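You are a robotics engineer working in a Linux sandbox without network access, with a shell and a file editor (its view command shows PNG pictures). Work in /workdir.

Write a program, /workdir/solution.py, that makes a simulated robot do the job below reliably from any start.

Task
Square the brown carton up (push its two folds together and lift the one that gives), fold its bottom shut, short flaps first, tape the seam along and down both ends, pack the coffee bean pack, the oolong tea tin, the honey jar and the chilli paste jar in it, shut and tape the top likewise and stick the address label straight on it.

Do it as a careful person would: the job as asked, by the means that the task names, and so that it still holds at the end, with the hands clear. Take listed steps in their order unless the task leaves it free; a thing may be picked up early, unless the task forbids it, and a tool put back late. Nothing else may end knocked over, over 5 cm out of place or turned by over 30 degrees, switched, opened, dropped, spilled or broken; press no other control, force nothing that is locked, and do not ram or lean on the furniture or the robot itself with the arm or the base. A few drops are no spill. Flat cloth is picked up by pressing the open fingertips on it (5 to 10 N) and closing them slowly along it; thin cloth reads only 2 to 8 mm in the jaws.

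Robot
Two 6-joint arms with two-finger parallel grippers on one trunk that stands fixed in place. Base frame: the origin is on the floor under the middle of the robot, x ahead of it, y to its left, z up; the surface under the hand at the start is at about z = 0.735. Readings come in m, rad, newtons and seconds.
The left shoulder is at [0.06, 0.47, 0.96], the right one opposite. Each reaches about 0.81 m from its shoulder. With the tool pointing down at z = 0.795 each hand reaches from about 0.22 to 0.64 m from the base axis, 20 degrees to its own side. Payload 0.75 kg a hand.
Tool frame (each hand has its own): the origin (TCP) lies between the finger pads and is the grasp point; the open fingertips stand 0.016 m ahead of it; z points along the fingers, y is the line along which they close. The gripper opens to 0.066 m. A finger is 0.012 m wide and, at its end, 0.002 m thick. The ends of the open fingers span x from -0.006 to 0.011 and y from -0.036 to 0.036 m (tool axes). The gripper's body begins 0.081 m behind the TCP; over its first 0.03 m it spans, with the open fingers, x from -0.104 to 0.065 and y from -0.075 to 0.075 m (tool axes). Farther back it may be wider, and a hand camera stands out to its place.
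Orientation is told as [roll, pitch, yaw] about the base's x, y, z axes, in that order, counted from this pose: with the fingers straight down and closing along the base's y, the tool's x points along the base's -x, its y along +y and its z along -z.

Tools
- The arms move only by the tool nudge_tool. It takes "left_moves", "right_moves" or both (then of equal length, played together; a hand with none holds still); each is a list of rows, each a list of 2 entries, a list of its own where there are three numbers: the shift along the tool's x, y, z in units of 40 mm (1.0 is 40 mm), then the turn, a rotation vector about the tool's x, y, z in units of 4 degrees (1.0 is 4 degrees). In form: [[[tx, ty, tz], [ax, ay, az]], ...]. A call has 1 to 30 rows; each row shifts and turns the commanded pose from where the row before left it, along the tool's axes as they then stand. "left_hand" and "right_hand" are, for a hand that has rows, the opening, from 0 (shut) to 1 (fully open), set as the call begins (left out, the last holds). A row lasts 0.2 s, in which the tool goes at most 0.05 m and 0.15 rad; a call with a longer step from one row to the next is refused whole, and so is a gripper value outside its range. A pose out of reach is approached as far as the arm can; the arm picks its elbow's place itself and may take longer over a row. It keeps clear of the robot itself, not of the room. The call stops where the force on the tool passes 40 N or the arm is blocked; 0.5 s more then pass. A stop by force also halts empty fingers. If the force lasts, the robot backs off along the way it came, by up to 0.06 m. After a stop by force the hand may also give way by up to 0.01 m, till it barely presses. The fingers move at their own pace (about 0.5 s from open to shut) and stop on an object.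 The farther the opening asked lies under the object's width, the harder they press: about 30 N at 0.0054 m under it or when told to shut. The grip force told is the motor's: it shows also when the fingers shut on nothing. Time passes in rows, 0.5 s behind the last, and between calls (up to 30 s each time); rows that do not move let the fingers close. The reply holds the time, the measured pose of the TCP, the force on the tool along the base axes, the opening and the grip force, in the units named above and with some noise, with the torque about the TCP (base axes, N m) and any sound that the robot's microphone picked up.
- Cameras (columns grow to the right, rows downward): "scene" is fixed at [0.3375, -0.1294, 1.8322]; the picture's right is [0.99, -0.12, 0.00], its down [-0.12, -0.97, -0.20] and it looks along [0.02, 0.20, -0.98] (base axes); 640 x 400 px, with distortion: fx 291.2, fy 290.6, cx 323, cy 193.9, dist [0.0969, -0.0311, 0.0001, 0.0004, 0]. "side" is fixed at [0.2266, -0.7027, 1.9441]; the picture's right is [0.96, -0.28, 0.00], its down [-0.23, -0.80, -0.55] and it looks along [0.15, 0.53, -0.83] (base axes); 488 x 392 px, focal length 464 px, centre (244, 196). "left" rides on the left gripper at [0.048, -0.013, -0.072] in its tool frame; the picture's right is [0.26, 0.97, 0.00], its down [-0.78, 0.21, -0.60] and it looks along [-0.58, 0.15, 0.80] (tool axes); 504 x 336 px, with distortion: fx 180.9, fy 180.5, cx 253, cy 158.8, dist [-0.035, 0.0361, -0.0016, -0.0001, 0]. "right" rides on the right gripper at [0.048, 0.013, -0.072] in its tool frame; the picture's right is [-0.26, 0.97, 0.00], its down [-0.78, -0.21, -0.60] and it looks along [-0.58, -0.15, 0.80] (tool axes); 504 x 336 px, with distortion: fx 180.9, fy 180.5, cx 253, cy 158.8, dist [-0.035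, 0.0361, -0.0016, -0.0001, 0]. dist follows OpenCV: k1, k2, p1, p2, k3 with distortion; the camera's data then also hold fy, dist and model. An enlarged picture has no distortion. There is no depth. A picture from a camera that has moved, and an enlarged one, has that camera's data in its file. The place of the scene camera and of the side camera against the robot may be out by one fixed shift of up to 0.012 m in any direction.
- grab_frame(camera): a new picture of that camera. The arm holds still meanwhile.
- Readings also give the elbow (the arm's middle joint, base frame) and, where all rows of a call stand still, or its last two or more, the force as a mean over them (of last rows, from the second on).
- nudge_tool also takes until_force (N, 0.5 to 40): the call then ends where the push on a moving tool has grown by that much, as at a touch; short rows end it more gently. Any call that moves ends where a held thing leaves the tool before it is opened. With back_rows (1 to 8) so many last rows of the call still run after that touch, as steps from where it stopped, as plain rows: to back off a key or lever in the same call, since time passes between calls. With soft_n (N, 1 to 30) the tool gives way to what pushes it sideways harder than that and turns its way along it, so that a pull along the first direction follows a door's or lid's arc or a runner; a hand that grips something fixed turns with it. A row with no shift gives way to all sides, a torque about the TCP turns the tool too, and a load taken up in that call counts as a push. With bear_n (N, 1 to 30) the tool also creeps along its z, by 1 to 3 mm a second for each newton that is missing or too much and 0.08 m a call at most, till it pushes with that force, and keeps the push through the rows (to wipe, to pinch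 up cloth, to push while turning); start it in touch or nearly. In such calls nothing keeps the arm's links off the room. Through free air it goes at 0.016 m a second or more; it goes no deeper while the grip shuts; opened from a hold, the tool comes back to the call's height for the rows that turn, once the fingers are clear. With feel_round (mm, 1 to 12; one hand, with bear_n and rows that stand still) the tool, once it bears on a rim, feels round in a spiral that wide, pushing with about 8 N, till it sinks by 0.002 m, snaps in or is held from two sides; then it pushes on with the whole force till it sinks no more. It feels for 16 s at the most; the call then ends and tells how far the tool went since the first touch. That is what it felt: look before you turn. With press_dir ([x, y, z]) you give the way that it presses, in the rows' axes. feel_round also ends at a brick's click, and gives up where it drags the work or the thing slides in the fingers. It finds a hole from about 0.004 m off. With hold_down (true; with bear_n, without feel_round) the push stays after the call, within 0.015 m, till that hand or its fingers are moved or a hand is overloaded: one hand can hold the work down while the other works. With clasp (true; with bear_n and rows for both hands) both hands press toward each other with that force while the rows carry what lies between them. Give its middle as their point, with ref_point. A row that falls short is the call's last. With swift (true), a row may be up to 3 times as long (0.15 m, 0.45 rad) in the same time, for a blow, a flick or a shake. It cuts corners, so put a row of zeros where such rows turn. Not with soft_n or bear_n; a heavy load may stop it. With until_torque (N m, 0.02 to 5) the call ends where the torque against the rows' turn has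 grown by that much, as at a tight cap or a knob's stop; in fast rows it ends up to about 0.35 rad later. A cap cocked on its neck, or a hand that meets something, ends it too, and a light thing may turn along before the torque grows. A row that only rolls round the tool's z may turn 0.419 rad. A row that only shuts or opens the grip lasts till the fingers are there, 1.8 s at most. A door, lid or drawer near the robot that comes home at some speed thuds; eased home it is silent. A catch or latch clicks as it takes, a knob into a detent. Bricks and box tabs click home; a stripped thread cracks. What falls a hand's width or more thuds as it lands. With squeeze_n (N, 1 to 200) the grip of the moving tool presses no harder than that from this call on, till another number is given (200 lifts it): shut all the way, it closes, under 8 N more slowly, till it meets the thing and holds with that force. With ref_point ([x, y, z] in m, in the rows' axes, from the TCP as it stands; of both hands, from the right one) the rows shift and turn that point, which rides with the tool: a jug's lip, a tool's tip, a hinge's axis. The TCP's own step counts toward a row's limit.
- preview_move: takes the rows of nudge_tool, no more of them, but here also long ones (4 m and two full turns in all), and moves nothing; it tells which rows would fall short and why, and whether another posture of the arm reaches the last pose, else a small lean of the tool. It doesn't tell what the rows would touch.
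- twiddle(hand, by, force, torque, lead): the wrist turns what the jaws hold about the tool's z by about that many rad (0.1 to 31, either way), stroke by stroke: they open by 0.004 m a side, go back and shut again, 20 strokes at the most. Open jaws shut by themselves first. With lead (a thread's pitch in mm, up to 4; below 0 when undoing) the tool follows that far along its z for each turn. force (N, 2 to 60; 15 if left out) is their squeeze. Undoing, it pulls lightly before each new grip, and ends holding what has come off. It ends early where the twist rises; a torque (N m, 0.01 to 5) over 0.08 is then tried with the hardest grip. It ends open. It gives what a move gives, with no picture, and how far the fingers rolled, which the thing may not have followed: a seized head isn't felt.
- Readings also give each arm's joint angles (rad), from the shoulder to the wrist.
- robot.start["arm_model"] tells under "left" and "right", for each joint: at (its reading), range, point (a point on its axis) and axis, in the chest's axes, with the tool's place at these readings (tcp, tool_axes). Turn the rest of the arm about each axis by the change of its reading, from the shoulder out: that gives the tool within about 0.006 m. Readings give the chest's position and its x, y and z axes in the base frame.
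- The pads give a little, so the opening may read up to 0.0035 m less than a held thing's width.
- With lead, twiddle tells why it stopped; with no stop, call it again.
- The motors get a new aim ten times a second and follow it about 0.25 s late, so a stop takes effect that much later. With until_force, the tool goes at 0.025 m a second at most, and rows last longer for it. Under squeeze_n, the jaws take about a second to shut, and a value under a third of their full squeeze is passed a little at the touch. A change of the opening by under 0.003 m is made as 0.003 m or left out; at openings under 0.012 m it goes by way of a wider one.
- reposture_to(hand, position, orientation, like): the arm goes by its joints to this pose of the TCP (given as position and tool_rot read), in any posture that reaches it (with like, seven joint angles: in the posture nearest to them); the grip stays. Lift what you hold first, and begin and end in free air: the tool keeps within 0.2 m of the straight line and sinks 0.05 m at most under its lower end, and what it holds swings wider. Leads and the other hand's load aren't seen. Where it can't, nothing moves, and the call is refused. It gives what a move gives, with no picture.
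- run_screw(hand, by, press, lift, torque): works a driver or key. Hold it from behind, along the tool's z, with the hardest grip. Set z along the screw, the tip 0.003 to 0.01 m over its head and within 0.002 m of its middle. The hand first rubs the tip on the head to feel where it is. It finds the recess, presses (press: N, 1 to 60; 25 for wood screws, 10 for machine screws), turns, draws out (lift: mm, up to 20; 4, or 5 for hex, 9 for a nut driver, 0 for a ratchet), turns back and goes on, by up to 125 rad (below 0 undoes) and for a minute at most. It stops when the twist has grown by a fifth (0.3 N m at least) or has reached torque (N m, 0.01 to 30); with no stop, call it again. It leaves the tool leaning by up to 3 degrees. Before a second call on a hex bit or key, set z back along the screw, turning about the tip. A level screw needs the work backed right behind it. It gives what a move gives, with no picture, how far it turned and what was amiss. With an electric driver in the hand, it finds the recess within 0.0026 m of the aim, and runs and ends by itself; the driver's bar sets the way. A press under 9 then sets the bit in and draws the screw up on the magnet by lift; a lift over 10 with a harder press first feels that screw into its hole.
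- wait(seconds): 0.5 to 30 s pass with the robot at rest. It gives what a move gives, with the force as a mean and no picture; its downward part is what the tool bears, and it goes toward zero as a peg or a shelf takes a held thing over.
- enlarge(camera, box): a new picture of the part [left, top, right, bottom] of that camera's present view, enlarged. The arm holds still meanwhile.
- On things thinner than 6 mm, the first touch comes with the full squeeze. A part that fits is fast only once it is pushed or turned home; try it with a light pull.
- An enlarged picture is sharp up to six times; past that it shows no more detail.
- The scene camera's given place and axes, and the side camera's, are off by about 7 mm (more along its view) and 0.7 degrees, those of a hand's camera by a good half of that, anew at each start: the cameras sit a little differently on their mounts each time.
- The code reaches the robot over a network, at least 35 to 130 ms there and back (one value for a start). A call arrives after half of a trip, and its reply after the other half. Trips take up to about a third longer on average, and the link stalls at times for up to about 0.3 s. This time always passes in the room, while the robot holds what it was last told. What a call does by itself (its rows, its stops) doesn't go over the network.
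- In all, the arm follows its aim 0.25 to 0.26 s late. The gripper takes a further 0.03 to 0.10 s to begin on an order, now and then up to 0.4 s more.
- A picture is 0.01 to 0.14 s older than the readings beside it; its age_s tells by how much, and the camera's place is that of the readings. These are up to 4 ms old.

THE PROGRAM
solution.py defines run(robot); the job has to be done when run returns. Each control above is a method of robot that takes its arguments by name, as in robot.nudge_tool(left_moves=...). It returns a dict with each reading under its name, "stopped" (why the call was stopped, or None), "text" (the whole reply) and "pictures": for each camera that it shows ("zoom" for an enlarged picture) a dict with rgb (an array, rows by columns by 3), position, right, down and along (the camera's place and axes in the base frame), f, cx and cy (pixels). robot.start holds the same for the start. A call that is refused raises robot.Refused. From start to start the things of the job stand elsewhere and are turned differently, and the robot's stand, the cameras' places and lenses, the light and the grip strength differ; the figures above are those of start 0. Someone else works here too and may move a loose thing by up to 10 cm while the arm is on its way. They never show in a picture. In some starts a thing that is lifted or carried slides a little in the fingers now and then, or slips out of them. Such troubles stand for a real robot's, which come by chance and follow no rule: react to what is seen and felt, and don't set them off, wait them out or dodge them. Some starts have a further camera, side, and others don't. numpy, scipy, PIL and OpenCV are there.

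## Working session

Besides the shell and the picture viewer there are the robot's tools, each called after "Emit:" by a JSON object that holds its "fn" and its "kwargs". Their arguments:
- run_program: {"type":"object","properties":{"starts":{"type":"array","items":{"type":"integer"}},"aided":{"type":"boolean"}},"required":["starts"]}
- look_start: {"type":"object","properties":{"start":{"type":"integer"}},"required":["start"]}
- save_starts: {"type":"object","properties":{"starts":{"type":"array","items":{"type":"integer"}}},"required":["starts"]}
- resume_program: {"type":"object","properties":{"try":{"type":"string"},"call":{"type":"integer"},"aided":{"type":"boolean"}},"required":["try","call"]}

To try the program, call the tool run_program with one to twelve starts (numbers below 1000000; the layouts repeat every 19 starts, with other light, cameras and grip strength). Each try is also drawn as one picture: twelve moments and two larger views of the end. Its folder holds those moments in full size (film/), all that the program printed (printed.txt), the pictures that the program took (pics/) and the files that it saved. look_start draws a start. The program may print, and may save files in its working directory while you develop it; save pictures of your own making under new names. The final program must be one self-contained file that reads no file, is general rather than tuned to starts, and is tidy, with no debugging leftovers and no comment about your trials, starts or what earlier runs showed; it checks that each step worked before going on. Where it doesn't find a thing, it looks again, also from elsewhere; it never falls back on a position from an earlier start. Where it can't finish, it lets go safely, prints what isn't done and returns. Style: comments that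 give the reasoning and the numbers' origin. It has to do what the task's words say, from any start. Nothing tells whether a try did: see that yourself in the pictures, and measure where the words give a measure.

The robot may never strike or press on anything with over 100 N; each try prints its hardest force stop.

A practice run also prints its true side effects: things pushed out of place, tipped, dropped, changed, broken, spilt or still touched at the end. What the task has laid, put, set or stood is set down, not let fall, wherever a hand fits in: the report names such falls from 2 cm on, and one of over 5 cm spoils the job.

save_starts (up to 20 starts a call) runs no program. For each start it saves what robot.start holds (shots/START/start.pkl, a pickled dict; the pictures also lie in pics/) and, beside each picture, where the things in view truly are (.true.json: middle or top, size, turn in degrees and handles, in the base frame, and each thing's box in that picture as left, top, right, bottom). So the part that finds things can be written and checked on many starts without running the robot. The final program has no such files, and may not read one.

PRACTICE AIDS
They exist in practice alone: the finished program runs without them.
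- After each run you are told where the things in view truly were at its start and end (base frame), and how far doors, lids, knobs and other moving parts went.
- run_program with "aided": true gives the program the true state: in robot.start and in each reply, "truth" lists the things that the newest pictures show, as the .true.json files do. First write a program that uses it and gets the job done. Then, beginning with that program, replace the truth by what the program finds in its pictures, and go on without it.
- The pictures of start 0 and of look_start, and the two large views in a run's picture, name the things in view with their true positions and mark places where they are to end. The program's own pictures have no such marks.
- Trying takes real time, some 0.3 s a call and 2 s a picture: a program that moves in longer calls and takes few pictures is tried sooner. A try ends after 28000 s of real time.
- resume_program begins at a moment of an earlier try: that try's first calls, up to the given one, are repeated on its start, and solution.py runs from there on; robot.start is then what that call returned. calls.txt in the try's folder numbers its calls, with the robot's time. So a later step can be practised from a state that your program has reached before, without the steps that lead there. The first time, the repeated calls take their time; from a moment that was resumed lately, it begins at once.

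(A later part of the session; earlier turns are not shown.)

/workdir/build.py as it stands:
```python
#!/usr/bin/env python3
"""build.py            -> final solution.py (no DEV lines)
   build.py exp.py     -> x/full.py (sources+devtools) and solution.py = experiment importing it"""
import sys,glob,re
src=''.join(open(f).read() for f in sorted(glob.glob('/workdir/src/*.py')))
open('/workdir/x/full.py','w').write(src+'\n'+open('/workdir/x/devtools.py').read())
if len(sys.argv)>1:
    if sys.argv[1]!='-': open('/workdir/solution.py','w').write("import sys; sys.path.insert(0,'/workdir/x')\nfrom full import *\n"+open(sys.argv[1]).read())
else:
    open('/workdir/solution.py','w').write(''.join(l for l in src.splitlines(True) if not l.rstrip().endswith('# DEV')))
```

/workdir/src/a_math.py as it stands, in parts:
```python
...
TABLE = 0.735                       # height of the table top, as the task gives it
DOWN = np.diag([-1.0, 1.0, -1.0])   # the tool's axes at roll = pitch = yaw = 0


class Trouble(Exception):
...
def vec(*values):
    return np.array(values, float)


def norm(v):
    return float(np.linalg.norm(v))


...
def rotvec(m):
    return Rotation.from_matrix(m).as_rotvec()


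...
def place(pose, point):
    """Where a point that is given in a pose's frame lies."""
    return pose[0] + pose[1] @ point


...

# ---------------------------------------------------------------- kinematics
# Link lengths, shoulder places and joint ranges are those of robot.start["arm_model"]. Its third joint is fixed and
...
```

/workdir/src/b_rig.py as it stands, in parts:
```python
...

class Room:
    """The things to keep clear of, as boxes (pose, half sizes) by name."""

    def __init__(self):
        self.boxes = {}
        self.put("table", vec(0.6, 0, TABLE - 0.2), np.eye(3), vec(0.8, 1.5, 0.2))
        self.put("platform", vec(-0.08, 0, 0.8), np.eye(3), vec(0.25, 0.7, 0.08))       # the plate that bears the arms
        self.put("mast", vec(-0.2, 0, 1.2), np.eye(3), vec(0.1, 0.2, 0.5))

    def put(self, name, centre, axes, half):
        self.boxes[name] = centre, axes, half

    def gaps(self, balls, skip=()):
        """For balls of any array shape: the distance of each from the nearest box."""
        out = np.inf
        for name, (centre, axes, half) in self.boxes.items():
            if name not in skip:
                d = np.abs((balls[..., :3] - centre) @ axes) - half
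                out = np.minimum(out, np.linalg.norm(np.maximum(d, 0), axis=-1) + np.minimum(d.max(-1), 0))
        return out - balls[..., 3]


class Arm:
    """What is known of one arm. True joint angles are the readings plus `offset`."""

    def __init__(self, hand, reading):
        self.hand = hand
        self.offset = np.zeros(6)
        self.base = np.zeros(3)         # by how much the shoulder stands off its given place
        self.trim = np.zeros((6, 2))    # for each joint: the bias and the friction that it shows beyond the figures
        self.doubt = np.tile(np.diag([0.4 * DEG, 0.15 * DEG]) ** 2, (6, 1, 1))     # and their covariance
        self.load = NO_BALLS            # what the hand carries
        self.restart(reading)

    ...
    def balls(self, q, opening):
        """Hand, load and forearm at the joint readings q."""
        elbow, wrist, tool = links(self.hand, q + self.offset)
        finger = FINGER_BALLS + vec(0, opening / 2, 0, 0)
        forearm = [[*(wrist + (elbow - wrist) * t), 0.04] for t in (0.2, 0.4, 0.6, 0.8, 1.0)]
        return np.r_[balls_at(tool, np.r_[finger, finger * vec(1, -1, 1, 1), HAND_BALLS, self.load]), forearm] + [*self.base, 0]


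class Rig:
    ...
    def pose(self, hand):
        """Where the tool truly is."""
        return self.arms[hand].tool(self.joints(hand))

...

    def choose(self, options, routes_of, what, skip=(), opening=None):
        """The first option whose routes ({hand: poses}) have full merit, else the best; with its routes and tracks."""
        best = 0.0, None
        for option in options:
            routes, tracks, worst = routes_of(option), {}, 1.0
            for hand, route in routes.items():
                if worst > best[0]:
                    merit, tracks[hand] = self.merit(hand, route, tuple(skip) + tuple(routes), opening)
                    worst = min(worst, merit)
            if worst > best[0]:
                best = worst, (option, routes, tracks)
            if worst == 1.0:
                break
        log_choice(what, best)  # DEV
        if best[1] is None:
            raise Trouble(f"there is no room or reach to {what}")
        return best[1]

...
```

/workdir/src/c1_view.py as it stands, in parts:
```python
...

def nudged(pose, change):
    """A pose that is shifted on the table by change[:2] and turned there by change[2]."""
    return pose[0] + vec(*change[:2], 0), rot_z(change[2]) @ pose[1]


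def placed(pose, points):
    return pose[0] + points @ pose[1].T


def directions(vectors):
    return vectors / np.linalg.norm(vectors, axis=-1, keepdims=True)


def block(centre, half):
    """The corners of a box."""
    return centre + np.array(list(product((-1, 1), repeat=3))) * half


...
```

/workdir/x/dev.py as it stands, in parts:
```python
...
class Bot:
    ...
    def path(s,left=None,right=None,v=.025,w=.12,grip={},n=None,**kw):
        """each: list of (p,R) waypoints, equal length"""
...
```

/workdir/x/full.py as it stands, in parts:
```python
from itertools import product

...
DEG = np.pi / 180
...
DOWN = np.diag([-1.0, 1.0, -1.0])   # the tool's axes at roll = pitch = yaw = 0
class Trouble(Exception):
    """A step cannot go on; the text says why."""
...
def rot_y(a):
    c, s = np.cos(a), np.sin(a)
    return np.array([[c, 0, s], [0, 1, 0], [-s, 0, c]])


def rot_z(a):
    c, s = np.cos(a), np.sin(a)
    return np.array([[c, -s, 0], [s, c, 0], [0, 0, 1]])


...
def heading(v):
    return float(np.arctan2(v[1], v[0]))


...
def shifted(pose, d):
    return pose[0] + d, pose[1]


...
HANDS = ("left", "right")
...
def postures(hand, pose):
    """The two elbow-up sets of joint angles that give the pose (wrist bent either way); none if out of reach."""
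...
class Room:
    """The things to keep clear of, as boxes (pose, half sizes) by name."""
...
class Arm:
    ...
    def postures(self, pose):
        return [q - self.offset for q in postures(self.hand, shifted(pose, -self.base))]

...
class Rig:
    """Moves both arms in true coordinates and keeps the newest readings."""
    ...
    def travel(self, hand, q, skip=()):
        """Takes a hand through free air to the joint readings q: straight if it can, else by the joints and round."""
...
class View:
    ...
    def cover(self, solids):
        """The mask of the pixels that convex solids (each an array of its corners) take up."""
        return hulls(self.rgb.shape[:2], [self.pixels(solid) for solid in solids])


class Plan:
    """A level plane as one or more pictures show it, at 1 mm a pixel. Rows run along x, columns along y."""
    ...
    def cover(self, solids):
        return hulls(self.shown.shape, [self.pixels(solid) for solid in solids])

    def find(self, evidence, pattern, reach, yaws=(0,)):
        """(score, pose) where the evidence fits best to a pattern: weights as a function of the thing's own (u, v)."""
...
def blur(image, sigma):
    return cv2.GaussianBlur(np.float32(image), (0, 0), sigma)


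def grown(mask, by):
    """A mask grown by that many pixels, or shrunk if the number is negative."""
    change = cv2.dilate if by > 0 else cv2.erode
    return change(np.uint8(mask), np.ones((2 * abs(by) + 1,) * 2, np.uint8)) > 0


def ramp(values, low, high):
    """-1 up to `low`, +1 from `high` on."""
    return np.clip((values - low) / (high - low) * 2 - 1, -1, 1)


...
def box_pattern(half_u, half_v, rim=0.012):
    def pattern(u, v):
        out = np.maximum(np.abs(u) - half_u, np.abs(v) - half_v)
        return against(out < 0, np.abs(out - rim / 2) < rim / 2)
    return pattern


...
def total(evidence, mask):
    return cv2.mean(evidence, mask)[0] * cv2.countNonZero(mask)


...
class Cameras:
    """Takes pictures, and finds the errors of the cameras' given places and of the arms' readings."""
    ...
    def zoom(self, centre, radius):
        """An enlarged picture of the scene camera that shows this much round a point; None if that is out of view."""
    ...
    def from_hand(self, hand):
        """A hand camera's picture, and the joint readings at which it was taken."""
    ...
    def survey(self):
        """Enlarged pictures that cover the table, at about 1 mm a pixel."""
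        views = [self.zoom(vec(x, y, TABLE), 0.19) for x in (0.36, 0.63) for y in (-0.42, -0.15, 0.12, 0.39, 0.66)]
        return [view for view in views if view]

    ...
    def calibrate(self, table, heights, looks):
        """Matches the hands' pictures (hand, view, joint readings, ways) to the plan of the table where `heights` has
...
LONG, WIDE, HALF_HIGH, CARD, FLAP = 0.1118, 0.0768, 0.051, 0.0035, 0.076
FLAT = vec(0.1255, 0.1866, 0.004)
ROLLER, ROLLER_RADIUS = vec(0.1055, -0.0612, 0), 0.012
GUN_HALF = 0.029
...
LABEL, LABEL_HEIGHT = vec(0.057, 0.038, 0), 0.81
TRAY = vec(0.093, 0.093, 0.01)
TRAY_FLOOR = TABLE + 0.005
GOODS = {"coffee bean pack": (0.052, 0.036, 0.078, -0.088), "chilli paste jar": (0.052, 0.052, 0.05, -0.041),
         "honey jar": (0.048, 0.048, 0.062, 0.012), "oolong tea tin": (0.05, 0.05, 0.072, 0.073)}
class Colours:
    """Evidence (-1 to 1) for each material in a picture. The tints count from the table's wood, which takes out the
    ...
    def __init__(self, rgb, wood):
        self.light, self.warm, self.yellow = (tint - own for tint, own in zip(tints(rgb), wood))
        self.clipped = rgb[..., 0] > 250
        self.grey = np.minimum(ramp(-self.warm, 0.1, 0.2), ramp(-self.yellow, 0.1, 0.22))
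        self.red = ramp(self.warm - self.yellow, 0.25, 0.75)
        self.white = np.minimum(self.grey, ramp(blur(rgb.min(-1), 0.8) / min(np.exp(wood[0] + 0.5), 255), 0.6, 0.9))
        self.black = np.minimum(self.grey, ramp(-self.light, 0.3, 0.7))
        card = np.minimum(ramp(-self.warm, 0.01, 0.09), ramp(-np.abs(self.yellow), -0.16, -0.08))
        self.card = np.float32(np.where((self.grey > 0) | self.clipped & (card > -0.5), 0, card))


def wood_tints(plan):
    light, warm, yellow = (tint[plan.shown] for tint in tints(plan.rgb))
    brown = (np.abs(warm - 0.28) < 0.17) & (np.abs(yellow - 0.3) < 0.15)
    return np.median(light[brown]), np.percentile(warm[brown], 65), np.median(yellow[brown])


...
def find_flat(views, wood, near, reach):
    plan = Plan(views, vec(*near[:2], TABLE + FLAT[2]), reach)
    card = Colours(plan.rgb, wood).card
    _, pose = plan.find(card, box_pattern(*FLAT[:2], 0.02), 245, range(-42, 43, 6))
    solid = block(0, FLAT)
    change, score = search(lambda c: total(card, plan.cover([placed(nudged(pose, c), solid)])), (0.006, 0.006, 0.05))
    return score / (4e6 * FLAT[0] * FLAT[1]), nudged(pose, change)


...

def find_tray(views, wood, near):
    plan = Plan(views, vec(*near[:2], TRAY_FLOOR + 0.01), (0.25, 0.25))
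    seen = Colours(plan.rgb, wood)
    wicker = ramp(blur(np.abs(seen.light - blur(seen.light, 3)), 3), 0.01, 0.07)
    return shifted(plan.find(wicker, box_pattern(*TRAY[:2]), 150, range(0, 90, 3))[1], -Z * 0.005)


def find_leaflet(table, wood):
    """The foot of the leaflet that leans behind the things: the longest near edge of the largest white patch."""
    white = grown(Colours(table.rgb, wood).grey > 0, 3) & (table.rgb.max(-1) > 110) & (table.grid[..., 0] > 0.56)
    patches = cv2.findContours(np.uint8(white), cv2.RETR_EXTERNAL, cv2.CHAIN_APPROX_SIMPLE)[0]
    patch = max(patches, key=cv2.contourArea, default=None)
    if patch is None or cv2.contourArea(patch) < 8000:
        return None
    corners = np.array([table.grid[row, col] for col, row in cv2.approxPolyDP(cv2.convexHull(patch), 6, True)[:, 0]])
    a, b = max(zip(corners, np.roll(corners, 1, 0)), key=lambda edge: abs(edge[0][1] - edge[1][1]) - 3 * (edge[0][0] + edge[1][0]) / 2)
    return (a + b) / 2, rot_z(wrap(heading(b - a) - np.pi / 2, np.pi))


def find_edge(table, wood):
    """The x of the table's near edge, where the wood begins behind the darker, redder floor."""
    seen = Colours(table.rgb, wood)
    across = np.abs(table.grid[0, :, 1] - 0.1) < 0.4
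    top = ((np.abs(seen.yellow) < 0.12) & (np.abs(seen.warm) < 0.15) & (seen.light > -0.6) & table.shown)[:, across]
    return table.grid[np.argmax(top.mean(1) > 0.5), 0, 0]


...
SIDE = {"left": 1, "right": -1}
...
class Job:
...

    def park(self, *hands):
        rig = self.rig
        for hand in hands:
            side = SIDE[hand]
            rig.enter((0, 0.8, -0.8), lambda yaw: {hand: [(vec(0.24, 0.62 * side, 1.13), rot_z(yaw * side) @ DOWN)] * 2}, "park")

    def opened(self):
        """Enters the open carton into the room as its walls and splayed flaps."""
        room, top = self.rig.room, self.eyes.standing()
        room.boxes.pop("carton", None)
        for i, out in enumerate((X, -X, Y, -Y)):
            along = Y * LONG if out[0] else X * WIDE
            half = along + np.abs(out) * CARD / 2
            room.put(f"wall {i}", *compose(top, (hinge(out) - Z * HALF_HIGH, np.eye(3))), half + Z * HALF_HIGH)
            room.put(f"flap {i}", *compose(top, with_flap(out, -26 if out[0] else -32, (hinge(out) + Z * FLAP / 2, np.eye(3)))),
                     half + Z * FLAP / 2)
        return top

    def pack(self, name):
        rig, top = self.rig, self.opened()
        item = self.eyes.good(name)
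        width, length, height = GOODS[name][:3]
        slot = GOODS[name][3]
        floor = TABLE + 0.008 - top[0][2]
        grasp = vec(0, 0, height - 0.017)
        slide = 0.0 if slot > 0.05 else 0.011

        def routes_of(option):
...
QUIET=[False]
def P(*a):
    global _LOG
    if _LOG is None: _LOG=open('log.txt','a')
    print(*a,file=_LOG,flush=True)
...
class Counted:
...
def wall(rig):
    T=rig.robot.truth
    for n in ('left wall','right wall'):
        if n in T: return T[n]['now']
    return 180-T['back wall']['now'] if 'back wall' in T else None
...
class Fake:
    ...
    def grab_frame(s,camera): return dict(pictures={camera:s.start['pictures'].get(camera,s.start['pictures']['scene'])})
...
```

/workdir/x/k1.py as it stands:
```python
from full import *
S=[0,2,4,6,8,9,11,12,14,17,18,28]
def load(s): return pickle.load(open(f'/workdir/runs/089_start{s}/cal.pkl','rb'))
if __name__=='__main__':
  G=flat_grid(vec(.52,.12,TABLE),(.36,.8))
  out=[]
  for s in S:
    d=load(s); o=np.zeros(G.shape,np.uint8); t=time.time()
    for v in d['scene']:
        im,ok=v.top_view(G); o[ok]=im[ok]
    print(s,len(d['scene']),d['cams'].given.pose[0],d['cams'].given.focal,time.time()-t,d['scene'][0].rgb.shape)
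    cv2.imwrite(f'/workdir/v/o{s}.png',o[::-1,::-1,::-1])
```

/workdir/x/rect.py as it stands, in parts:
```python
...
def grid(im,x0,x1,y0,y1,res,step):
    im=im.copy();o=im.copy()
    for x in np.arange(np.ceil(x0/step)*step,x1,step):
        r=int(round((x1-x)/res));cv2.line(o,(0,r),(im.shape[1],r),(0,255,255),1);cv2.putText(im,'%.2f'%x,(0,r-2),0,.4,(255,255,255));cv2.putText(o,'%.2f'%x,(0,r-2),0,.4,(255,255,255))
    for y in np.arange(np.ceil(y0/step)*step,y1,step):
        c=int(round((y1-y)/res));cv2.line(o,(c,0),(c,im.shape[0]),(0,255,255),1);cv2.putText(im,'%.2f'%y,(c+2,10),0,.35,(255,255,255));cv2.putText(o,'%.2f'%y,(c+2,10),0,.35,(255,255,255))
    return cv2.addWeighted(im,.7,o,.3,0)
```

```bash
cd /workdir
cat x/e_square2.py; echo -------; cat x/e_overbend.py; echo ------; tail -n +3 runs/087_start7/solution.py; echo -----; tail -n +3 runs/088_start7/solution.py
```

```text
import full
def run(robot):
    rig=devrig(robot,7); full.log_move=lambda *a:None
    c=rig.robot.truth['brown carton'];e1=rot_z(c['yaw']*DEG)@X; e2=np.cross(Z,e1); O=vec(*c['centre'][:2],TABLE)-e1*.11
    M=O+e1*.2+Z*.1+e2*.03
    CL=vec(-.005,.033,TIP); CR=vec(0,-.033,TIP)
    COR=np.array([[x,y,TIP] for x in(-.006,.007) for y in(-.035,-.033,.033,.035)])
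    def RR(p,t,pitch=0):
        return posed(rot(e1*pitch*DEG)@axes_zx(-Z*np.cos(t*DEG)-e1*np.sin(t*DEG),-e2),CR,p)
    def RL(p,t=28,psi=45,lean=0):
        n=rot_z(-psi*DEG)@e1
        R=rot(-e2*lean*DEG)@axes_zy(-Z*np.cos(t*DEG)+n*np.sin(t*DEG),-n)
        return posed(R,CL,p-Z*((COR-CL)@R[2]).min())
    def tips():
        a=place(rig.pose('left'),CL)-O;b=place(rig.pose('right'),CR)-O
        return np.round([a@e1*1e3,a[2]*1e3,b@e1*1e3,b[2]*1e3],1),rig.force('left'),rig.force('right')
    def show(tag):
        T=rig.robot.truth;c=T['brown carton'];P('  ',tag,*tips(),T['left wall']['now'],c['foot_top_z'],c['centre'],c['yaw'],c['tilt'],rig.reading['stopped'])
        return T['left wall']['now']
    for h,p in (('left',RL(O-e1*.012+Z*.1)),('right',RR(O+e1*.38+Z*.1,15))):
        rig.swing(h,rig.arms[h].solve(p,rig.arms[h].goal)); rig.settle(h)
    rig.move({'left':RL(O-e1*.008+Z*.015),'right':RR(O+e1*.376+Z*.015,15)}); rig.settle(*HANDS)
    rig.move({'left':RL(O-e1*.006-Z*.002),'right':RR(O+e1*.375-Z*.002,15)},step=.005); show('touch')
    z0=place(rig.pose('right'),CR)[2]-TABLE; zl=place(rig.pose('left'),CL)[2]-TABLE
    rig.move({'left':RL(O-e1*.004+Z*(zl+.001)),'right':RR(O+e1*.373+Z*(z0+.0082),15)},step=.005); rig.settle('right',point=CR,within=vec(.002,.0015,.0007),rounds=8)
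    show('down')
    def at(th,s,dx,dl,dr,lz,tl=(),tr=(15,)):
        return RL(O+e2*dx+e1*(s+dl)+Z*lz,*tl),RR(O+e2*dx+e1*(s+.22)+Z*.0035+(e1*np.cos(th*DEG)+Z*np.sin(th*DEG))*(.15-dr),*tr)
    lz=zl+.001
    rig.move({'left':at(2,.003,0,.008,0,lz)[0]},step=.004); show('push')
    for a in ((2,.003,0,.012,.008,lz),(7,.003,0,.013,.012,lz),(12,0.003,0,.012,.013,lz),(20,0.003,0,.009,.011,.003),(30,.02,.01,.006,.008,.004,(28,65,5)),(45,.05,.025,.004,.007,.004,(22,85,18),(15,5)),(60,.08,.045,.002,.006,.004,(10,90,28),(15,12)),(75,.1,.045,0,.005,.004,(0,90,35),(15,20)),(84,.1,.045,-.001,.004,.004,(0,90,40),(12,25))):
        l,r=at(*a); rig.move({'left':l,'right':r},step=.006); th=show(a[:2])
        if a[0]==20 and th<8 and not os.environ.get('DRY'): return
    snap(rig,M,cam='side'); ck(rig,'open',O=O,e1=e1)
    l,r=at(86,.1,.045,-.001,.003,.004,(0,90,40),(3,25)); rig.move({'right':r},step=.004,turn=.04); show('press')
    rig.move({'left':[shifted(l,-e1*.02),shifted(l,-e1*.04+Z*.15)]},step=.015); show('left away')
    snap(rig,M,cam='side'); ck(rig,'held',O=O,e1=e1)
    for n,t in rig.robot.truth.items():
        if 'now' in t: P(n,t)
-------
import full
def run(robot):
    rig,ex=resume(robot,'023_start7','held'); full.log_move=lambda *a:None
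    O,e1=ex['O'],ex['e1']; e2=np.cross(Z,e1); CR=vec(0,-.033,TIP); M=vec(.4,.05,.85)
    def RR(p,t,pitch=0): return posed(rot(e1*pitch*DEG)@axes_zx(-Z*np.cos(t*DEG)-e1*np.sin(t*DEG),-e2),CR,p)
    def at(th,dr,t=3): return RR(O+e2*.045+e1*.32+Z*.0035+(e1*np.cos(th*DEG)+Z*np.sin(th*DEG))*(.15-dr),t,25)
    def show(tag):
        P('  ',tag,np.round(place(rig.pose('right'),CR),3),rig.force('right'),wall(rig),rig.robot.truth.get('right wall',{}).get('pivot'),rig.reading['stopped'])
    rig.move({'left':shifted(rig.goal('left'),Y*.12+Z*.08)})
    for th in (95,105,115,125,133,137):
        rig.move({'right':at(th,.002)},step=.006); show(th)
    snap(rig,M,cam='side')
    for th,dr in ((125,.002),(110,.001),(100,0),(92,-.002),(88,-.006)):
        rig.move({'right':at(th,dr)},step=.006); show(th)
    rig.move({'right':shifted(rig.goal('right'),Z*.03)},step=.006); show('off')
    rig.move({'right':shifted(rig.goal('right'),Z*.08-Y*.08)}); snap(rig,M,cam='side'); ck(rig,'square')
------
def lab(rig,tag,cams=('side',)):
    p=rig.pose('right')[0]
    for c in cams: snap(rig,p,.1,c,show=False)
    t=rig.robot.truth.get('address label'); P('   LABEL',tag,t and (t['centre'],t['size'],t['yaw'],t['tilt'],t['foot_top_z']),rig.width('right'),np.round(p,3),rig.force('right'))
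def run(robot):
    job,rig,eyes=devjob(robot,'085_start7','taped')
    end=vec(.4082-.057,-.3545,.8105)
    def at(dip,roll,p,head=0):
        z=rot_z(head*DEG)@rot_y(dip*DEG)@X
        return posed(axes_zy(z,roll*Z),POINT,p)
    def routes_of(o):
        g=at(*o,end+X*.013); return {'right':[shifted(g,vec(-.03,0,.006)),g,shifted(g,vec(0,0,.08))]}
    o,r=job.begin([(d,ro) for d in (35,42) for ro in (1,-1)],routes_of,'label',.025,('label feeder',))
    job.play(r,1,2,step=.008); rig.settle('right'); lab(rig,'open',('right',))
    rig.grip({'right':0},rows=4); lab(rig,'pinched',('right','scene')); ckj(job,'pinched')
    g=r['right'][1]
    for up in (.015,.04,.09):
        rig.move({'right':shifted(g,vec(0,0,up))},step=.005); lab(rig,f'up {up}',('right','scene'))
    top=eyes.top
    tgt=place(top,vec(-.034,-.044,CARD))
    job.begin([0],lambda _:{'right':[at(*o,tgt+Z*.09,90)]*2},'over',None,())
    lab(rig,'over',('right','side'))
    peek(rig,'left',tgt+vec(0,.04,.07),[vec(-1,.5,.15),vec(-1,1,.2),vec(1,1,.2)],dist=(.16,.2)); lab(rig,'over',('left',))
    ckj(job,'over')
    for up in (.05,.025,.008):
        rig.move({'right':at(*o,tgt+Z*up,90)},step=.005); lab(rig,f'down {up}',('left',))
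-----
def lab(rig,tag,cams=('side',)):
    p=vec(.395,.04,.85)
    for c in cams: snap(rig,p,.09,c,show=False)
    t=rig.robot.truth.get('address label'); P('   LABEL',tag,t and (t['centre'],t['yaw'],t['tilt'],t['foot_top_z']),rig.width('right'),[np.round(rig.miss(h)*1000) for h in HANDS],rig.force('left'))
def run(robot):
    job,rig,eyes=devjob(robot,'087_start7','over')
    def at(dip,roll,p,head=0):
        z=rot_z(head*DEG)@rot_y(dip*DEG)@X
        return posed(axes_zy(z,roll*Z),POINT,p)
    top=eyes.top
    tgt=place(top,vec(-.034,-.044,CARD))
    rig.move({'right':at(42,1,tgt+Z*.019,90)},step=.006); lab(rig,'laid',('left',))
    def tip(y,z,roll,x=-.034,dip=60): return tip_at(top,aimed(-90,dip,roll),vec(x,y,CARD+z))
    roll,r=job.begin((1,-1),lambda ro:{'left':[tip(.05,.03,ro),tip(.05,-.008,ro),tip(0,-.008,ro)]},'press',0,('carton','right'))
    job.play(r,1,2,step=.006); lab(rig,'pressed'); job.play(r,2,step=.006); lab(rig,'stroked',('side','left'))
    rig.grip({'right':.012}); lab(rig,'opened',('side','left')); ckj(job,'opened')
    rig.move({'right':drawn_back(rig.goal('right'),.02)},step=.004); lab(rig,'back',('side','left'))
    rig.move({'right':drawn_back(rig.goal('right'),.06)},step=.01); lab(rig,'back',('side','left'))
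    rig.move({'right':shifted(rig.goal('right'),vec(0,-.08,.03))})
    rig.move({'left':tip(-.05,-.008,roll)},step=.006); lab(rig,'stroked',('side','left'))
    rig.move({'left':tip(-.03,.05,roll)},step=.01); lab(rig,'off',('side','left'))
    job.park(*HANDS); lab(rig,'end',('side','scene')); ckj(job,'done')
```

```bash
cd /workdir && cat runs/023_start7/log.txt | cut -c1-200 | head -70; cat runs/027_start7/log.txt | cut -c1-200 | head -50
```

```text
   touch [ -5.8   0.7 373.6   0.8] [-5.2  5.4  6.5] [-3.6 -6.6  9.4] 2.0 [0.735, 0.738] [0.361, 0.13, 0.737] -91.0 0 None
   down [ -2.6   2.4 371.7   9.2] [ 0.  -0.2 -2.6] [-0.3  0.8 -0.6] 2.0 [0.735, 0.738] [0.361, 0.13, 0.737] -91.0 0 None
   push [  5.    3.2 373.5   9.6] [-4.3 11.8  8.2] [ 0.7 -4.7 -1.9] 2.0 [0.735, 0.739] [0.359, 0.124, 0.737] -90.0 0 None
   (2, 0.003) [  5.4   2.9 374.3   8.3] [-7.2 15.3 11.2] [ -3.6 -15.1   9.1] 2.0 [0.735, 0.738] [0.359, 0.123, 0.737] -90.0 0 None
   (7, 0.003) [  5.8   2.9 374.3  12.7] [-5.  17.5 10.9] [ -1.  -12.8  -3.2] 3.9 [0.735, 0.739] [0.359, 0.123, 0.737] -90.0 0 None
   (12, 0.003) [  5.7   3.1 372.9  23. ] [-0.7 11.6  8.5] [ -1.8 -15.8  -2.5] 7.9 [0.735, 0.739] [0.359, 0.123, 0.737] -90.0 0 None
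   (20, 0.003) [  4.3   3.1 367.3  44. ] [4.6 8.1 2. ] [ -1.5 -12.9  -1.5] 16.0 [0.735, 0.738] [0.36, 0.124, 0.737] -90.0 0 None
   (30, 0.02) [ 17.5   3.1 370.2  70.6] [-3.5 10.5  1.5] [-1.2 -7.6 -0.5] 26.9 [0.735, 0.738] [0.369, 0.11, 0.737] -90.0 0 None
   (45, 0.05) [ 42.4   4.5 376.3 101.6] [-3.4 13.2  5.6] [ 1.1 -4.7  0. ] 41.1 [0.735, 0.74] [0.384, 0.084, 0.737] -90.0 0 None
   (60, 0.08) [ 74.3   6.6 377.7 129.9] [ 2.5  5.9 -3.5] [-0.1 -5.3  3. ] 57.4 [0.735, 0.743] [0.403, 0.052, 0.739] -90.0 1 None
   (75, 0.1) [ 92.1   7.6 360.  148.7] [2.8 6.  0.1] [ 1.9 -0.6  4.3] 73.0 [0.735, 0.744] [0.404, 0.034, 0.74] -90.0 1 None
   (84, 0.1) [ 96.9   9.4 333.9 156.4] [-0.1  0.2 -0.7] [-4.3 -5.1  8.4] 85.5 [0.735, 0.746] [0.402, 0.029, 0.74] -89.0 2 None
   ANG s00_ bbf=0 btf=0 bw=94 fbf=0 lbf=0 ltf=0 lw=86 rbf=-0 rw=86 [([0.402, 0.029, 0.74], -89.0, 2)]
CK open 23
   press [ 96.5   8.8 327.  158.2] [1.  0.7 0.3] [-3.6 -5.3  7.5] 87.7 [0.735, 0.745] [0.402, 0.03, 0.74] -89.0 2 None
   left away [ 58.8 160.  327.2 156.9] [-0.2 -0.2 -1.5] [-3.5 -5.7  6.7] 85.7 [0.735, 0.739] [0.402, 0.03, 0.737] -89.0 0 None
   ANG s01_ bbf=0 btf=0 bw=94 lbf=0 ltf=0 lw=86 rbf=-0 rtf=0 rw=86 [([0.402, 0.03, 0.737], -89.0, 0)]
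CK held 26
back wall {'name': 'brown carton back wall', 'centre': [0.402, 0.019, 0.89], 'moves': 'turns', 'axis': [-1.0, -0.01, 0.0], 'pivot': [0.403, -0.091, 0.888], 'now': 94.3, 'shut_open': [90.0, 0.0]}
right wall {'name': 'brown carton right wall', 'centre': [0.403, -0.087, 0.813], 'moves': 'turns', 'axis': [-1.0, -0.01, 0.0], 'pivot': [0.403, -0.08, 0.738], 'now': 85.7, 'shut_open': [90.0, 0.0]}
back bottom flap {'name': 'brown carton back bottom flap', 'centre': [0.313, 0.018, 0.89], 'handles': [[0.284, -0.018, 0.89]], 'moves': 'turns', 'axis': [0.01, -1.0, 0.0], 'pivot': [0.352, 0.019, 0.89
left wall {'name': 'brown carton left wall', 'centre': [0.401, 0.136, 0.814], 'moves': 'turns', 'axis': [-1.0, -0.01, 0.0], 'pivot': [0.401, 0.129, 0.888], 'now': 85.7, 'shut_open': [90.0, 0.0]}
left bottom flap {'name': 'brown carton left bottom flap', 'centre': [0.316, 0.136, 0.814], 'handles': [[0.286, 0.134, 0.838]], 'moves': 'turns', 'axis': [0.0, -0.08, 1.0], 'pivot': [0.354, 0.136, 0.8
right bottom flap {'name': 'brown carton right bottom flap', 'centre': [0.318, -0.088, 0.813], 'handles': [[0.288, -0.086, 0.789]], 'moves': 'turns', 'axis': [0.0, 0.08, -1.0], 'pivot': [0.356, -0.088
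back top flap {'name': 'brown carton back top flap', 'centre': [0.491, 0.02, 0.89], 'handles': [[0.521, 0.02, 0.89]], 'moves': 'turns', 'axis': [-0.01, 1.0, 0.0], 'pivot': [0.453, 0.02, 0.89], 'now': 
right top flap {'name': 'brown carton right top flap', 'centre': [0.488, -0.086, 0.813], 'handles': [[0.518, -0.086, 0.813]], 'moves': 'turns', 'axis': [0.0, -0.08, 1.0], 'pivot': [0.45, -0.087, 0.813
left top flap {'name': 'brown carton left top flap', 'centre': [0.486, 0.137, 0.814], 'handles': [[0.516, 0.137, 0.814]], 'moves': 'turns', 'axis': [0.0, 0.08, -1.0], 'pivot': [0.448, 0.137, 0.814], '
   95 [ 0.402 -0.066  0.892] [-3.3 -4.4  7.4] 94.0 [0.403, -0.08, 0.738] None
   105 [ 0.402 -0.04   0.888] [-2.8 -3.7  6.7] 104.3 [0.403, -0.08, 0.738] None
   115 [ 0.402 -0.015  0.879] [-4.5 -2.9  5.3] 114.4 [0.403, -0.08, 0.738] None
   125 [0.402 0.01  0.865] [-2.4 -2.9  4.1] 125.4 [0.403, -0.08, 0.738] None
   133 [0.404 0.023 0.85 ] [-4.  -5.8  3.9] 135.0 [0.404, -0.087, 0.738] None
   137 [0.407 0.029 0.849] [-5.1 -8.4  9.2] 135.0 [0.407, -0.08, 0.738] None
   ANG s00_ bbf=0 btf=0 bw=45 fbf=0 ftf=0 lbf=0 lw=135 rbf=-0 rtf=0 rw=135 [([0.405, 0.03, 0.737], -89.0, 0)]
   125 [0.405 0.006 0.862] [3.3 8.2 1.2] 127.8 [0.406, -0.089, 0.738] None
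   110 [ 0.405 -0.029  0.881] [3.5 6.3 0.6] 112.7 [0.406, -0.089, 0.738] None
   100 [ 0.406 -0.055  0.889] [3.6 5.6 1. ] 102.2 [0.406, -0.089, 0.738] None
   92 [ 0.406 -0.075  0.892] [2.8 4.3 1.3] 94.3 [0.406, -0.089, 0.739] None
   88 [ 0.404 -0.087  0.893] [ 2.5  4.2 -0.4] 89.8 [0.406, -0.089, 0.738] None
   off [ 0.403 -0.087  0.921] [ 0.6  0.2 -2. ] 83.9 [0.405, -0.089, 0.738] None
   ANG s01_ bbf=0 btf=0 bw=96 lbf=0 ltf=0 lw=84 rbf=-0 rtf=0 rw=84 [([0.403, 0.021, 0.737], -89.0, 0), ([0.419, -0.198, 0.764], 1.0, 0)]
CK square 42
```

```bash
cd /workdir && cp -r src /tmp/src_bak1 && python3 - <<'E'
s=open('src/b_rig.py').read()
i=s.index("class Room:"); j=s.index("class Arm:")
s=s[:i]+'''class Room:
    """The things to keep clear of, by name. Each is a list of boxes: (pose, half sizes, radius of the upright edges)."""

    def __init__(self):
        self.things = {}
        self.put("table", BASE, (vec(0.6, 0, TABLE - 0.2), vec(0.8, 1.5, 0.2)))
        self.put("platform", BASE, (vec(-0.08, 0, 0.8), vec(0.25, 0.7, 0.08)))      # the plate that bears the arms
        self.put("mast", BASE, (vec(-0.2, 0, 1.2), vec(0.1, 0.2, 0.5)))

    def put(self, name, pose, *boxes):
        """Each box is (centre, half sizes) or (centre, half sizes, radius) in the frame of the pose."""
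        self.things[name] = [((place(pose, centre), pose[1]), half, sum(radius)) for centre, half, *radius in boxes]

    def remove(self, *names):
        for name in names:
            self.things.pop(name, None)

    def gaps(self, balls, skip=()):
        """For balls of any array shape: the distance of each from the nearest thing."""
        out = np.inf
        for name, boxes in self.things.items():
            for (centre, axes), half, radius in boxes if name not in skip else ():
                d = np.abs((balls[..., :3] - centre) @ axes) - half + vec(radius, radius, 0)
                beside = np.linalg.norm(np.maximum(d[..., :2], 0), axis=-1) + np.minimum(d[..., :2].max(-1), 0) - radius
                inside = np.minimum(np.maximum(beside, d[..., 2]), 0)
                out = np.minimum(out, np.hypot(np.maximum(beside, 0), np.maximum(d[..., 2], 0)) + inside)
        return out - balls[..., 3]

    def corners(self, *names):
        return [placed(pose, block(0, half)) for name in names for pose, half, _ in self.things.get(name, ())]


'''+s[j:]
s=s.replace('''    def choose(self, options, routes_of, what, skip=(), opening=None):
        """The first option whose routes ({hand: poses}) have full merit, else the best; with its routes and tracks."""
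        best = 0.0, None''','''    def choose(self, options, routes_of, what, skip=(), opening=None, least=0.0):
        """The first option whose routes ({hand: poses}) have full merit, else the best; with its routes and tracks."""
        best = least, None''')
open('src/b_rig.py','w').write(s)
s=open('src/c1_view.py').read()
for name in ("as_pose","nudged","placed","directions","block","circle"):
    i=s.index(f"def {name}("); j=s.index("\n\n\n",i)+3; body=s[i:j]; s=s[:i]+s[j:]
    a=open('src/a_math.py').read(); k=a.index("# ---------------------------------------------------------------- kinematics"); open('src/a_math.py','w').write(a[:k]+body+a[k:])
open('src/c1_view.py','w').write(s)
a=open('src/a_math.py').read()
a=a.replace("DOWN = np.diag([-1.0, 1.0, -1.0])   # the tool's axes at roll = pitch = yaw = 0\n","DOWN = np.diag([-1.0, 1.0, -1.0])   # the tool's axes at roll = pitch = yaw = 0\nBASE = np.zeros(3), np.eye(3)\n")
a=a.replace("def nudged(pose","def apart(a, b):\n    \"\"\"Distance and angle between two poses.\"\"\"\n    return norm(a[0] - b[0]), norm(rotvec(a[1].T @ b[1]))\n\n\ndef nudged(pose")
open('src/a_math.py','w').write(a)
E
cat dry; cat L; cat x/truth*.json 2>/dev/null | head -c 600; python3 - <<'E'
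import sys; sys.path.insert(0,'/workdir/x')
import json,glob
for s in range(19):
    tr={}
    for f in glob.glob(f'/workdir/shots/{s}/pics/*.true.json')+glob.glob(f'/workdir/shots/{s+19}/pics/*.true.json'):
        for t in json.load(open(f))['things']: tr[t['name']]=t
    print(s,[n for n in ('brown carton','red tape gun','label feeder','address label','honey jar') if n not in tr],[ (n,t.get('size')) for n,t in tr.items() if 'tray' in n or 'card' in n or 'leaf' in n or 'instr' in n])
E
```

```text
#!/bin/bash
# dry START : kinematic dry run of solution.py
mkdir -p /tmp/dry; cd /tmp/dry; rm -f *; DRY=1 python3 -c "
import runpy,sys; sys.path.insert(0,'/workdir/x'); import full
f=full.Fake($1); runpy.run_path('/workdir/solution.py')['run'](f); print('dry ok, rows',f.rows)" 2>&1 | tail -${2:-4}
#!/bin/bash
# L [cols] [width] : show log of the newest run and montage its snaps to v/m.png
d=${D:-$(ls -d /workdir/runs/* | tail -1)}; echo $d; grep -E "${G:-.}" $d/log.txt | tail -${N:-60} | cut -c1-${C:-210}; tail -4 $d/printed.txt | cut -c1-300
rm -f /workdir/v/m.png; ls $d/s[0-9]*.png >/dev/null 2>&1 && python3 /workdir/mont.py /workdir/v/m.png ${1:-3} ${2:-480} $d/s[0-9]*.png
0 ['red tape gun', 'label feeder'] [('flat produce tray', [0.18, 0.19, 0.014])]
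1 ['red tape gun', 'label feeder'] [('flat produce tray', [0.18, 0.19, 0.014])]
2 ['label feeder'] [('flat produce tray', [0.18, 0.19, 0.014])]
3 ['label feeder'] [('flat produce tray', [0.18, 0.19, 0.014])]
4 ['label feeder'] []
5 ['label feeder'] [('flat produce tray', [0.18, 0.19, 0.014])]
6 ['red tape gun'] [('flat produce tray', [0.18, 0.19, 0.014])]
7 [] [('flat produce tray', [0.18, 0.19, 0.014])]
8 ['label feeder'] [('flat produce tray', [0.18, 0.19, 0.014])]
9 ['red tape gun', 'label feeder'] [('flat produce tray', [0.18, 0.19, 0.014])]
10 ['label feeder'] [('flat produce tray', [0.18, 0.19, 0.014])]
11 ['brown carton', 'label feeder'] [('flat produce tray', [0.18, 0.19, 0.014])]
12 [] [('flat produce tray', [0.18, 0.19, 0.014])]
13 [] [('flat produce tray', [0.18, 0.19, 0.014])]
14 ['red tape gun', 'label feeder'] []
15 ['label feeder'] [('flat produce tray', [0.18, 0.19, 0.014])]
16 ['label feeder'] [('flat produce tray', [0.18, 0.19, 0.014])]
17 ['label feeder'] [('flat produce tray', [0.18, 0.19, 0.014])]
18 ['label feeder'] [('flat produce tray', [0.18, 0.19, 0.014])]
```

```bash
cd /workdir && python3 - <<'E'
s=open('src/c3_eyes.py').read()
i=s.index("def find_tray"); j=s.index("def find_leaflet")
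s=s[:i]+'''def find_tray(views, wood, near, goods):
    plan = Plan(views, vec(*near[:2], TABLE + 2 * TRAY[2]), (0.25, 0.25))
    seen = Colours(plan.rgb, wood)
    wicker = ramp(blur(np.abs(seen.light - blur(seen.light, 2)), 2), 0.01, 0.06) * (seen.grey < 0) * (1 - plan.cover(goods))
    return shifted(plan.find(wicker, box_pattern(*TRAY[:2]), 150, range(0, 90, 3))[1], -Z * TRAY[2])


'''+s[j:]
s=s.replace("TRAY = vec(0.093, 0.093, 0.01)","TRAY = vec(0.093, 0.093, 0.007)").replace("FLAT = vec(0.1255, 0.1866, 0.004)","FLAT = vec(0.1255, 0.186, 0.005)")
s=s.replace("    return score / (4e6 * FLAT[0] * FLAT[1]), nudged(pose, change)","    known = total(np.abs(card), plan.cover([placed(nudged(pose, change), solid)]))\n    return score / max(known, 8000), nudged(pose, change)")
s=s.replace("self.red = ramp(self.warm - self.yellow, 0.25, 0.75)","self.red = ramp(self.warm - self.yellow, 0.2, 0.6)")
s+='''

class Eyes:
    """Finds the things, keeps their last poses and enters them into the room."""

    FINDERS = {"carton": find_flat, "gun": find_gun, "label": find_label,
               **{name: partial(find_good, name=name) for name in GOODS}}
    BOXES = {"carton": [(0 * Z, FLAT)],
             "gun": [(0 * Z, vec(0.054, 0.054, GUN_HALF), 0.054), (vec(-0.125, -0.026, 0), vec(0.065, 0.01, 0.02)),
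                     (vec(0.085, -0.045, 0), vec(0.033, 0.028, GUN_HALF), 0.02), (vec(-0.05, -0.005, -0.026), vec(0.022, 0.027, 0.003))],
             "label": [(vec(0.026, 0, -0.0375), vec(0.059, 0.06, 0.0375)), (0 * Z, LABEL)],
             **{name: [(Z * size[2] / 2, vec(*size[:3]) / 2, size[0] / 2 * (size[0] == size[1]))] for name, size in GOODS.items()}}

    def __init__(self, rig):
        self.rig, self.room, self.cameras = rig, rig.room, Cameras(rig)
        self.at, self.wood, self.edge = {}, None, None

    def enter(self, name, pose):
        self.at[name] = pose
        self.room.put(name, pose, *self.BOXES[name])
        return pose

    def take_stock(self):
        """Finds all things. Returns the plan of the table and, for its pixels, the heights of the level faces."""
        views = self.cameras.survey()
        table = Plan(views, vec(0.52, 0.12, TABLE), (0.36, 0.8))
        self.wood = wood_tints(Plan(views, vec(0.48, 0.1, TABLE), (0.17, 0.5)))
        self.edge = find_edge(table, self.wood)
        for name, finder in self.FINDERS.items():
            # Gun and label are sought where the right hand reaches, the goods where the left does.
            y = {"carton": 0.1, "gun": -0.25, "label": -0.25}.get(name, 0.45)
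            score, pose = finder(views, self.wood, vec(0.47, y), (0.26, 0.45 if name == "carton" else 0.32))
            P('   STOCK', name, round(score, 2), pose[0], round(heading(pose[1][:, 0]) / DEG, 1))  # DEV
            if score < 0.25:
                raise Trouble(f"the {name} is not in sight")
            self.enter(name, pose)
        tray = find_tray(views, self.wood, np.mean([self.at[name][0] for name in GOODS], axis=0), self.room.corners(*GOODS))
        self.room.put("tray", tray, (0 * Z, TRAY, 0.015))
        foot = find_leaflet(table, self.wood)
        if foot:
            self.room.put("leaflet", (foot[0], foot[1] @ rot_y(27 * DEG)), (vec(0.02, 0, 0.15), vec(0.02, 0.22, 0.15)))

        def hidden(*names):
            return grown(table.cover(self.room.corners(*names)), 4)

        seen, flat = Colours(table.rgb, self.wood), self.at["carton"]
        wood = grown(grown((np.abs(seen.yellow) < 0.15) & (np.abs(seen.warm) < 0.2) & (seen.light > -0.7) & table.shown, 10), -10)
        heights = np.where(wood & ~hidden("tray", "leaflet", *self.FINDERS) & (table.grid[..., 0] > self.edge + 0.005), TABLE, np.nan)
        # The flat carton's upper side rises from 7 mm at its left fold to 12 mm over the 0.15 m of its narrow wall.
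        rise = np.clip((FLAT[1] - (table.grid - flat[0]) @ flat[1][:, 1]) / 0.15, 0, 1)
        for face, covered, z in ((self.room.corners("carton"), hidden("gun", *GOODS), TABLE + 0.007 + 0.0052 * rise),
                                 ([placed(tray, block(0, vec(0.078, 0.078, 0)))], hidden(*GOODS), TRAY_FLOOR),
                                 ([placed(self.at["label"], block(0, LABEL))], hidden(), LABEL_HEIGHT)):
            heights = np.where(grown(table.cover(face), -3) & ~covered, z, heights)
        return table, heights

    def look(self, name):
        """Finds a thing anew, as far round its last place as someone may have moved it."""
        near = self.at[name][0]
        reach = {"carton": 0.3, "gun": 0.24}.get(name, 0.17)
        score, pose = self.FINDERS[name]([self.cameras.zoom(near, reach)], self.wood, near, (reach, reach + 0.05))
        P('   LOOK', name, round(score, 2), pose[0], round(heading(pose[1][:, 0]) / DEG, 1), 'moved', np.round((pose[0] - near) * 1000))  # DEV
        return score, pose
'''
open('src/c3_eyes.py','w').write(s)
a=open('src/a_math.py').read().replace("from itertools import product","from functools import partial\nfrom itertools import product"); open('src/a_math.py','w').write(a)
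s=open('src/d_steps.py').read()
i=s.index("    def park(self"); j=s.index("    def opened(self")
s=s[:i]+'''    def park(self, *hands):
        """Takes hands out to their own side, where they hide nothing from the scene camera."""
        rig = self.rig
        for hand in hands:
            side = SIDE[hand]
            rig.enter((0.8, 0, 1.6), lambda yaw: {hand: [(vec(0.14, 0.7 * side, 1.12), rot_z(yaw * side) @ DOWN)] * 2}, "park")

    def get_ready(self):
        """Calibrates arms and cameras against each other, and finds the things."""
        rig, cameras = self.rig, self.eyes.cameras
        # Until then the hands' places are some centimetres in doubt: they keep over all that stands on the table.
        rig.room.put("all", BASE, (vec(0.6, 0, 0.78), vec(0.6, 1, 0.05)), (vec(0.8, 0, 0.87), vec(0.17, 0.8, 0.17)))
        self.park(*HANDS)
        table, heights = self.eyes.take_stock()
        looks = []
        for hand in HANDS:
            for q in cameras.POSTURES:
                rig.travel(hand, q)
                looks.append((hand, *cameras.from_hand(hand), rig.arms[hand].way.copy()))
            self.park(hand)
        sights, left = cameras.calibrate(table, heights, looks)
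        if left > 0.4 * DEG or min(sum(sight[0] == hand for sight in sights) for hand in HANDS) < 6:
            raise Trouble("the cameras do not agree on where the arms are")
        rig.room.remove("all")
        self.eyes.take_stock()

'''+s[j:]
open('src/d_steps.py','w').write(s)
E
cat > e1.py <<'E'
def run(robot):
    rig=Rig(Counted(robot)); QUIET[0]=True; job=Job(rig,Eyes(rig))
    job.get_ready(); r=robot.grab_frame(camera='scene')
    rig.robot=None; pickle.dump((job,r.get('truth'),r['pictures']['scene']),open('ready.pkl','wb'))
E
./build.py e1.py; cd x; cat > k11.py <<'E'
from k1 import *
import full
full.P=lambda *a:print(*a,flush=True)
d=load(12); c=d['cams']; c.survey=lambda:d['scene']; e=Eyes.__new__(Eyes); e.rig=c.rig; e.room=Room(); e.cameras=c; e.at={}
t,H=e.take_stock(); print(np.unique(np.round(H[np.isfinite(H)],3),return_counts=True), e.room.things['tray'])
rig=c.rig; rig.room=e.room; rig.room.put("all", BASE, (vec(0.6, 0, 0.78), vec(0.6, 1, 0.05)), (vec(0.8, 0, 0.87), vec(0.17, 0.8, 0.17)))
for h in HANDS: print([round(float(rig.gaps(h,[q],('left','right'),.066)[0]),3) for q in c.POSTURES])
for h in HANDS: print([np.round(p,2) for p in postures(h,(vec(.14,.7*SIDE[h],1.12),rot_z(.8*SIDE[h])@DOWN))])
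E
python3 k11.py
```

```text
   STOCK carton 0.91 [0.4569 0.1505 0.74  ] -4.3
   STOCK gun 0.87 [ 0.5131 -0.121   0.764 ] 0.4
   STOCK label 0.92 [ 0.4743 -0.279   0.81  ] 0.4
   STOCK coffee bean pack 1.01 [0.521 0.597 0.74 ] 114.0
   STOCK chilli paste jar 0.8 [0.476 0.476 0.74 ] 0.0
   STOCK honey jar 0.89 [0.437 0.559 0.74 ] 0.0
   STOCK oolong tea tin 0.45 [0.559 0.514 0.74 ] 0.0
(array([0.735, 0.74 , 0.742, 0.743, 0.744, 0.745, 0.746, 0.747, 0.81 ]), array([399023,   7526,   2929,   7208,   7208,   7209,   7208,  60601,   8667])) [((array([0.4882, 0.5325, 0.742 ]), array([[ 0.9135, -0.4067,  0.    ],
       [ 0.4067,  0.9135,  0.    ],
       [ 0.    ,  0.    ,  1.    ]])), array([0.093, 0.093, 0.007]), 0.015)]
[0.054, 0.071, 0.056, 0.053, 0.059, 0.051, 0.077, 0.053, 0.089, 0.068, 0.06, 0.07]
[0.054, 0.071, 0.056, 0.053, 0.059, 0.051, 0.077, 0.053, 0.089, 0.068, 0.06, 0.07]
[array([-1.24, -0.36,  1.74, -0.  ,  1.77, -0.44]), array([-1.24, -0.36,  1.74,  3.14, -1.77,  2.71])]
[array([-1.24, -0.36,  1.74,  0.  ,  1.77, -0.44]), array([-1.24, -0.36,  1.74, -3.14, -1.77,  2.71])]
```

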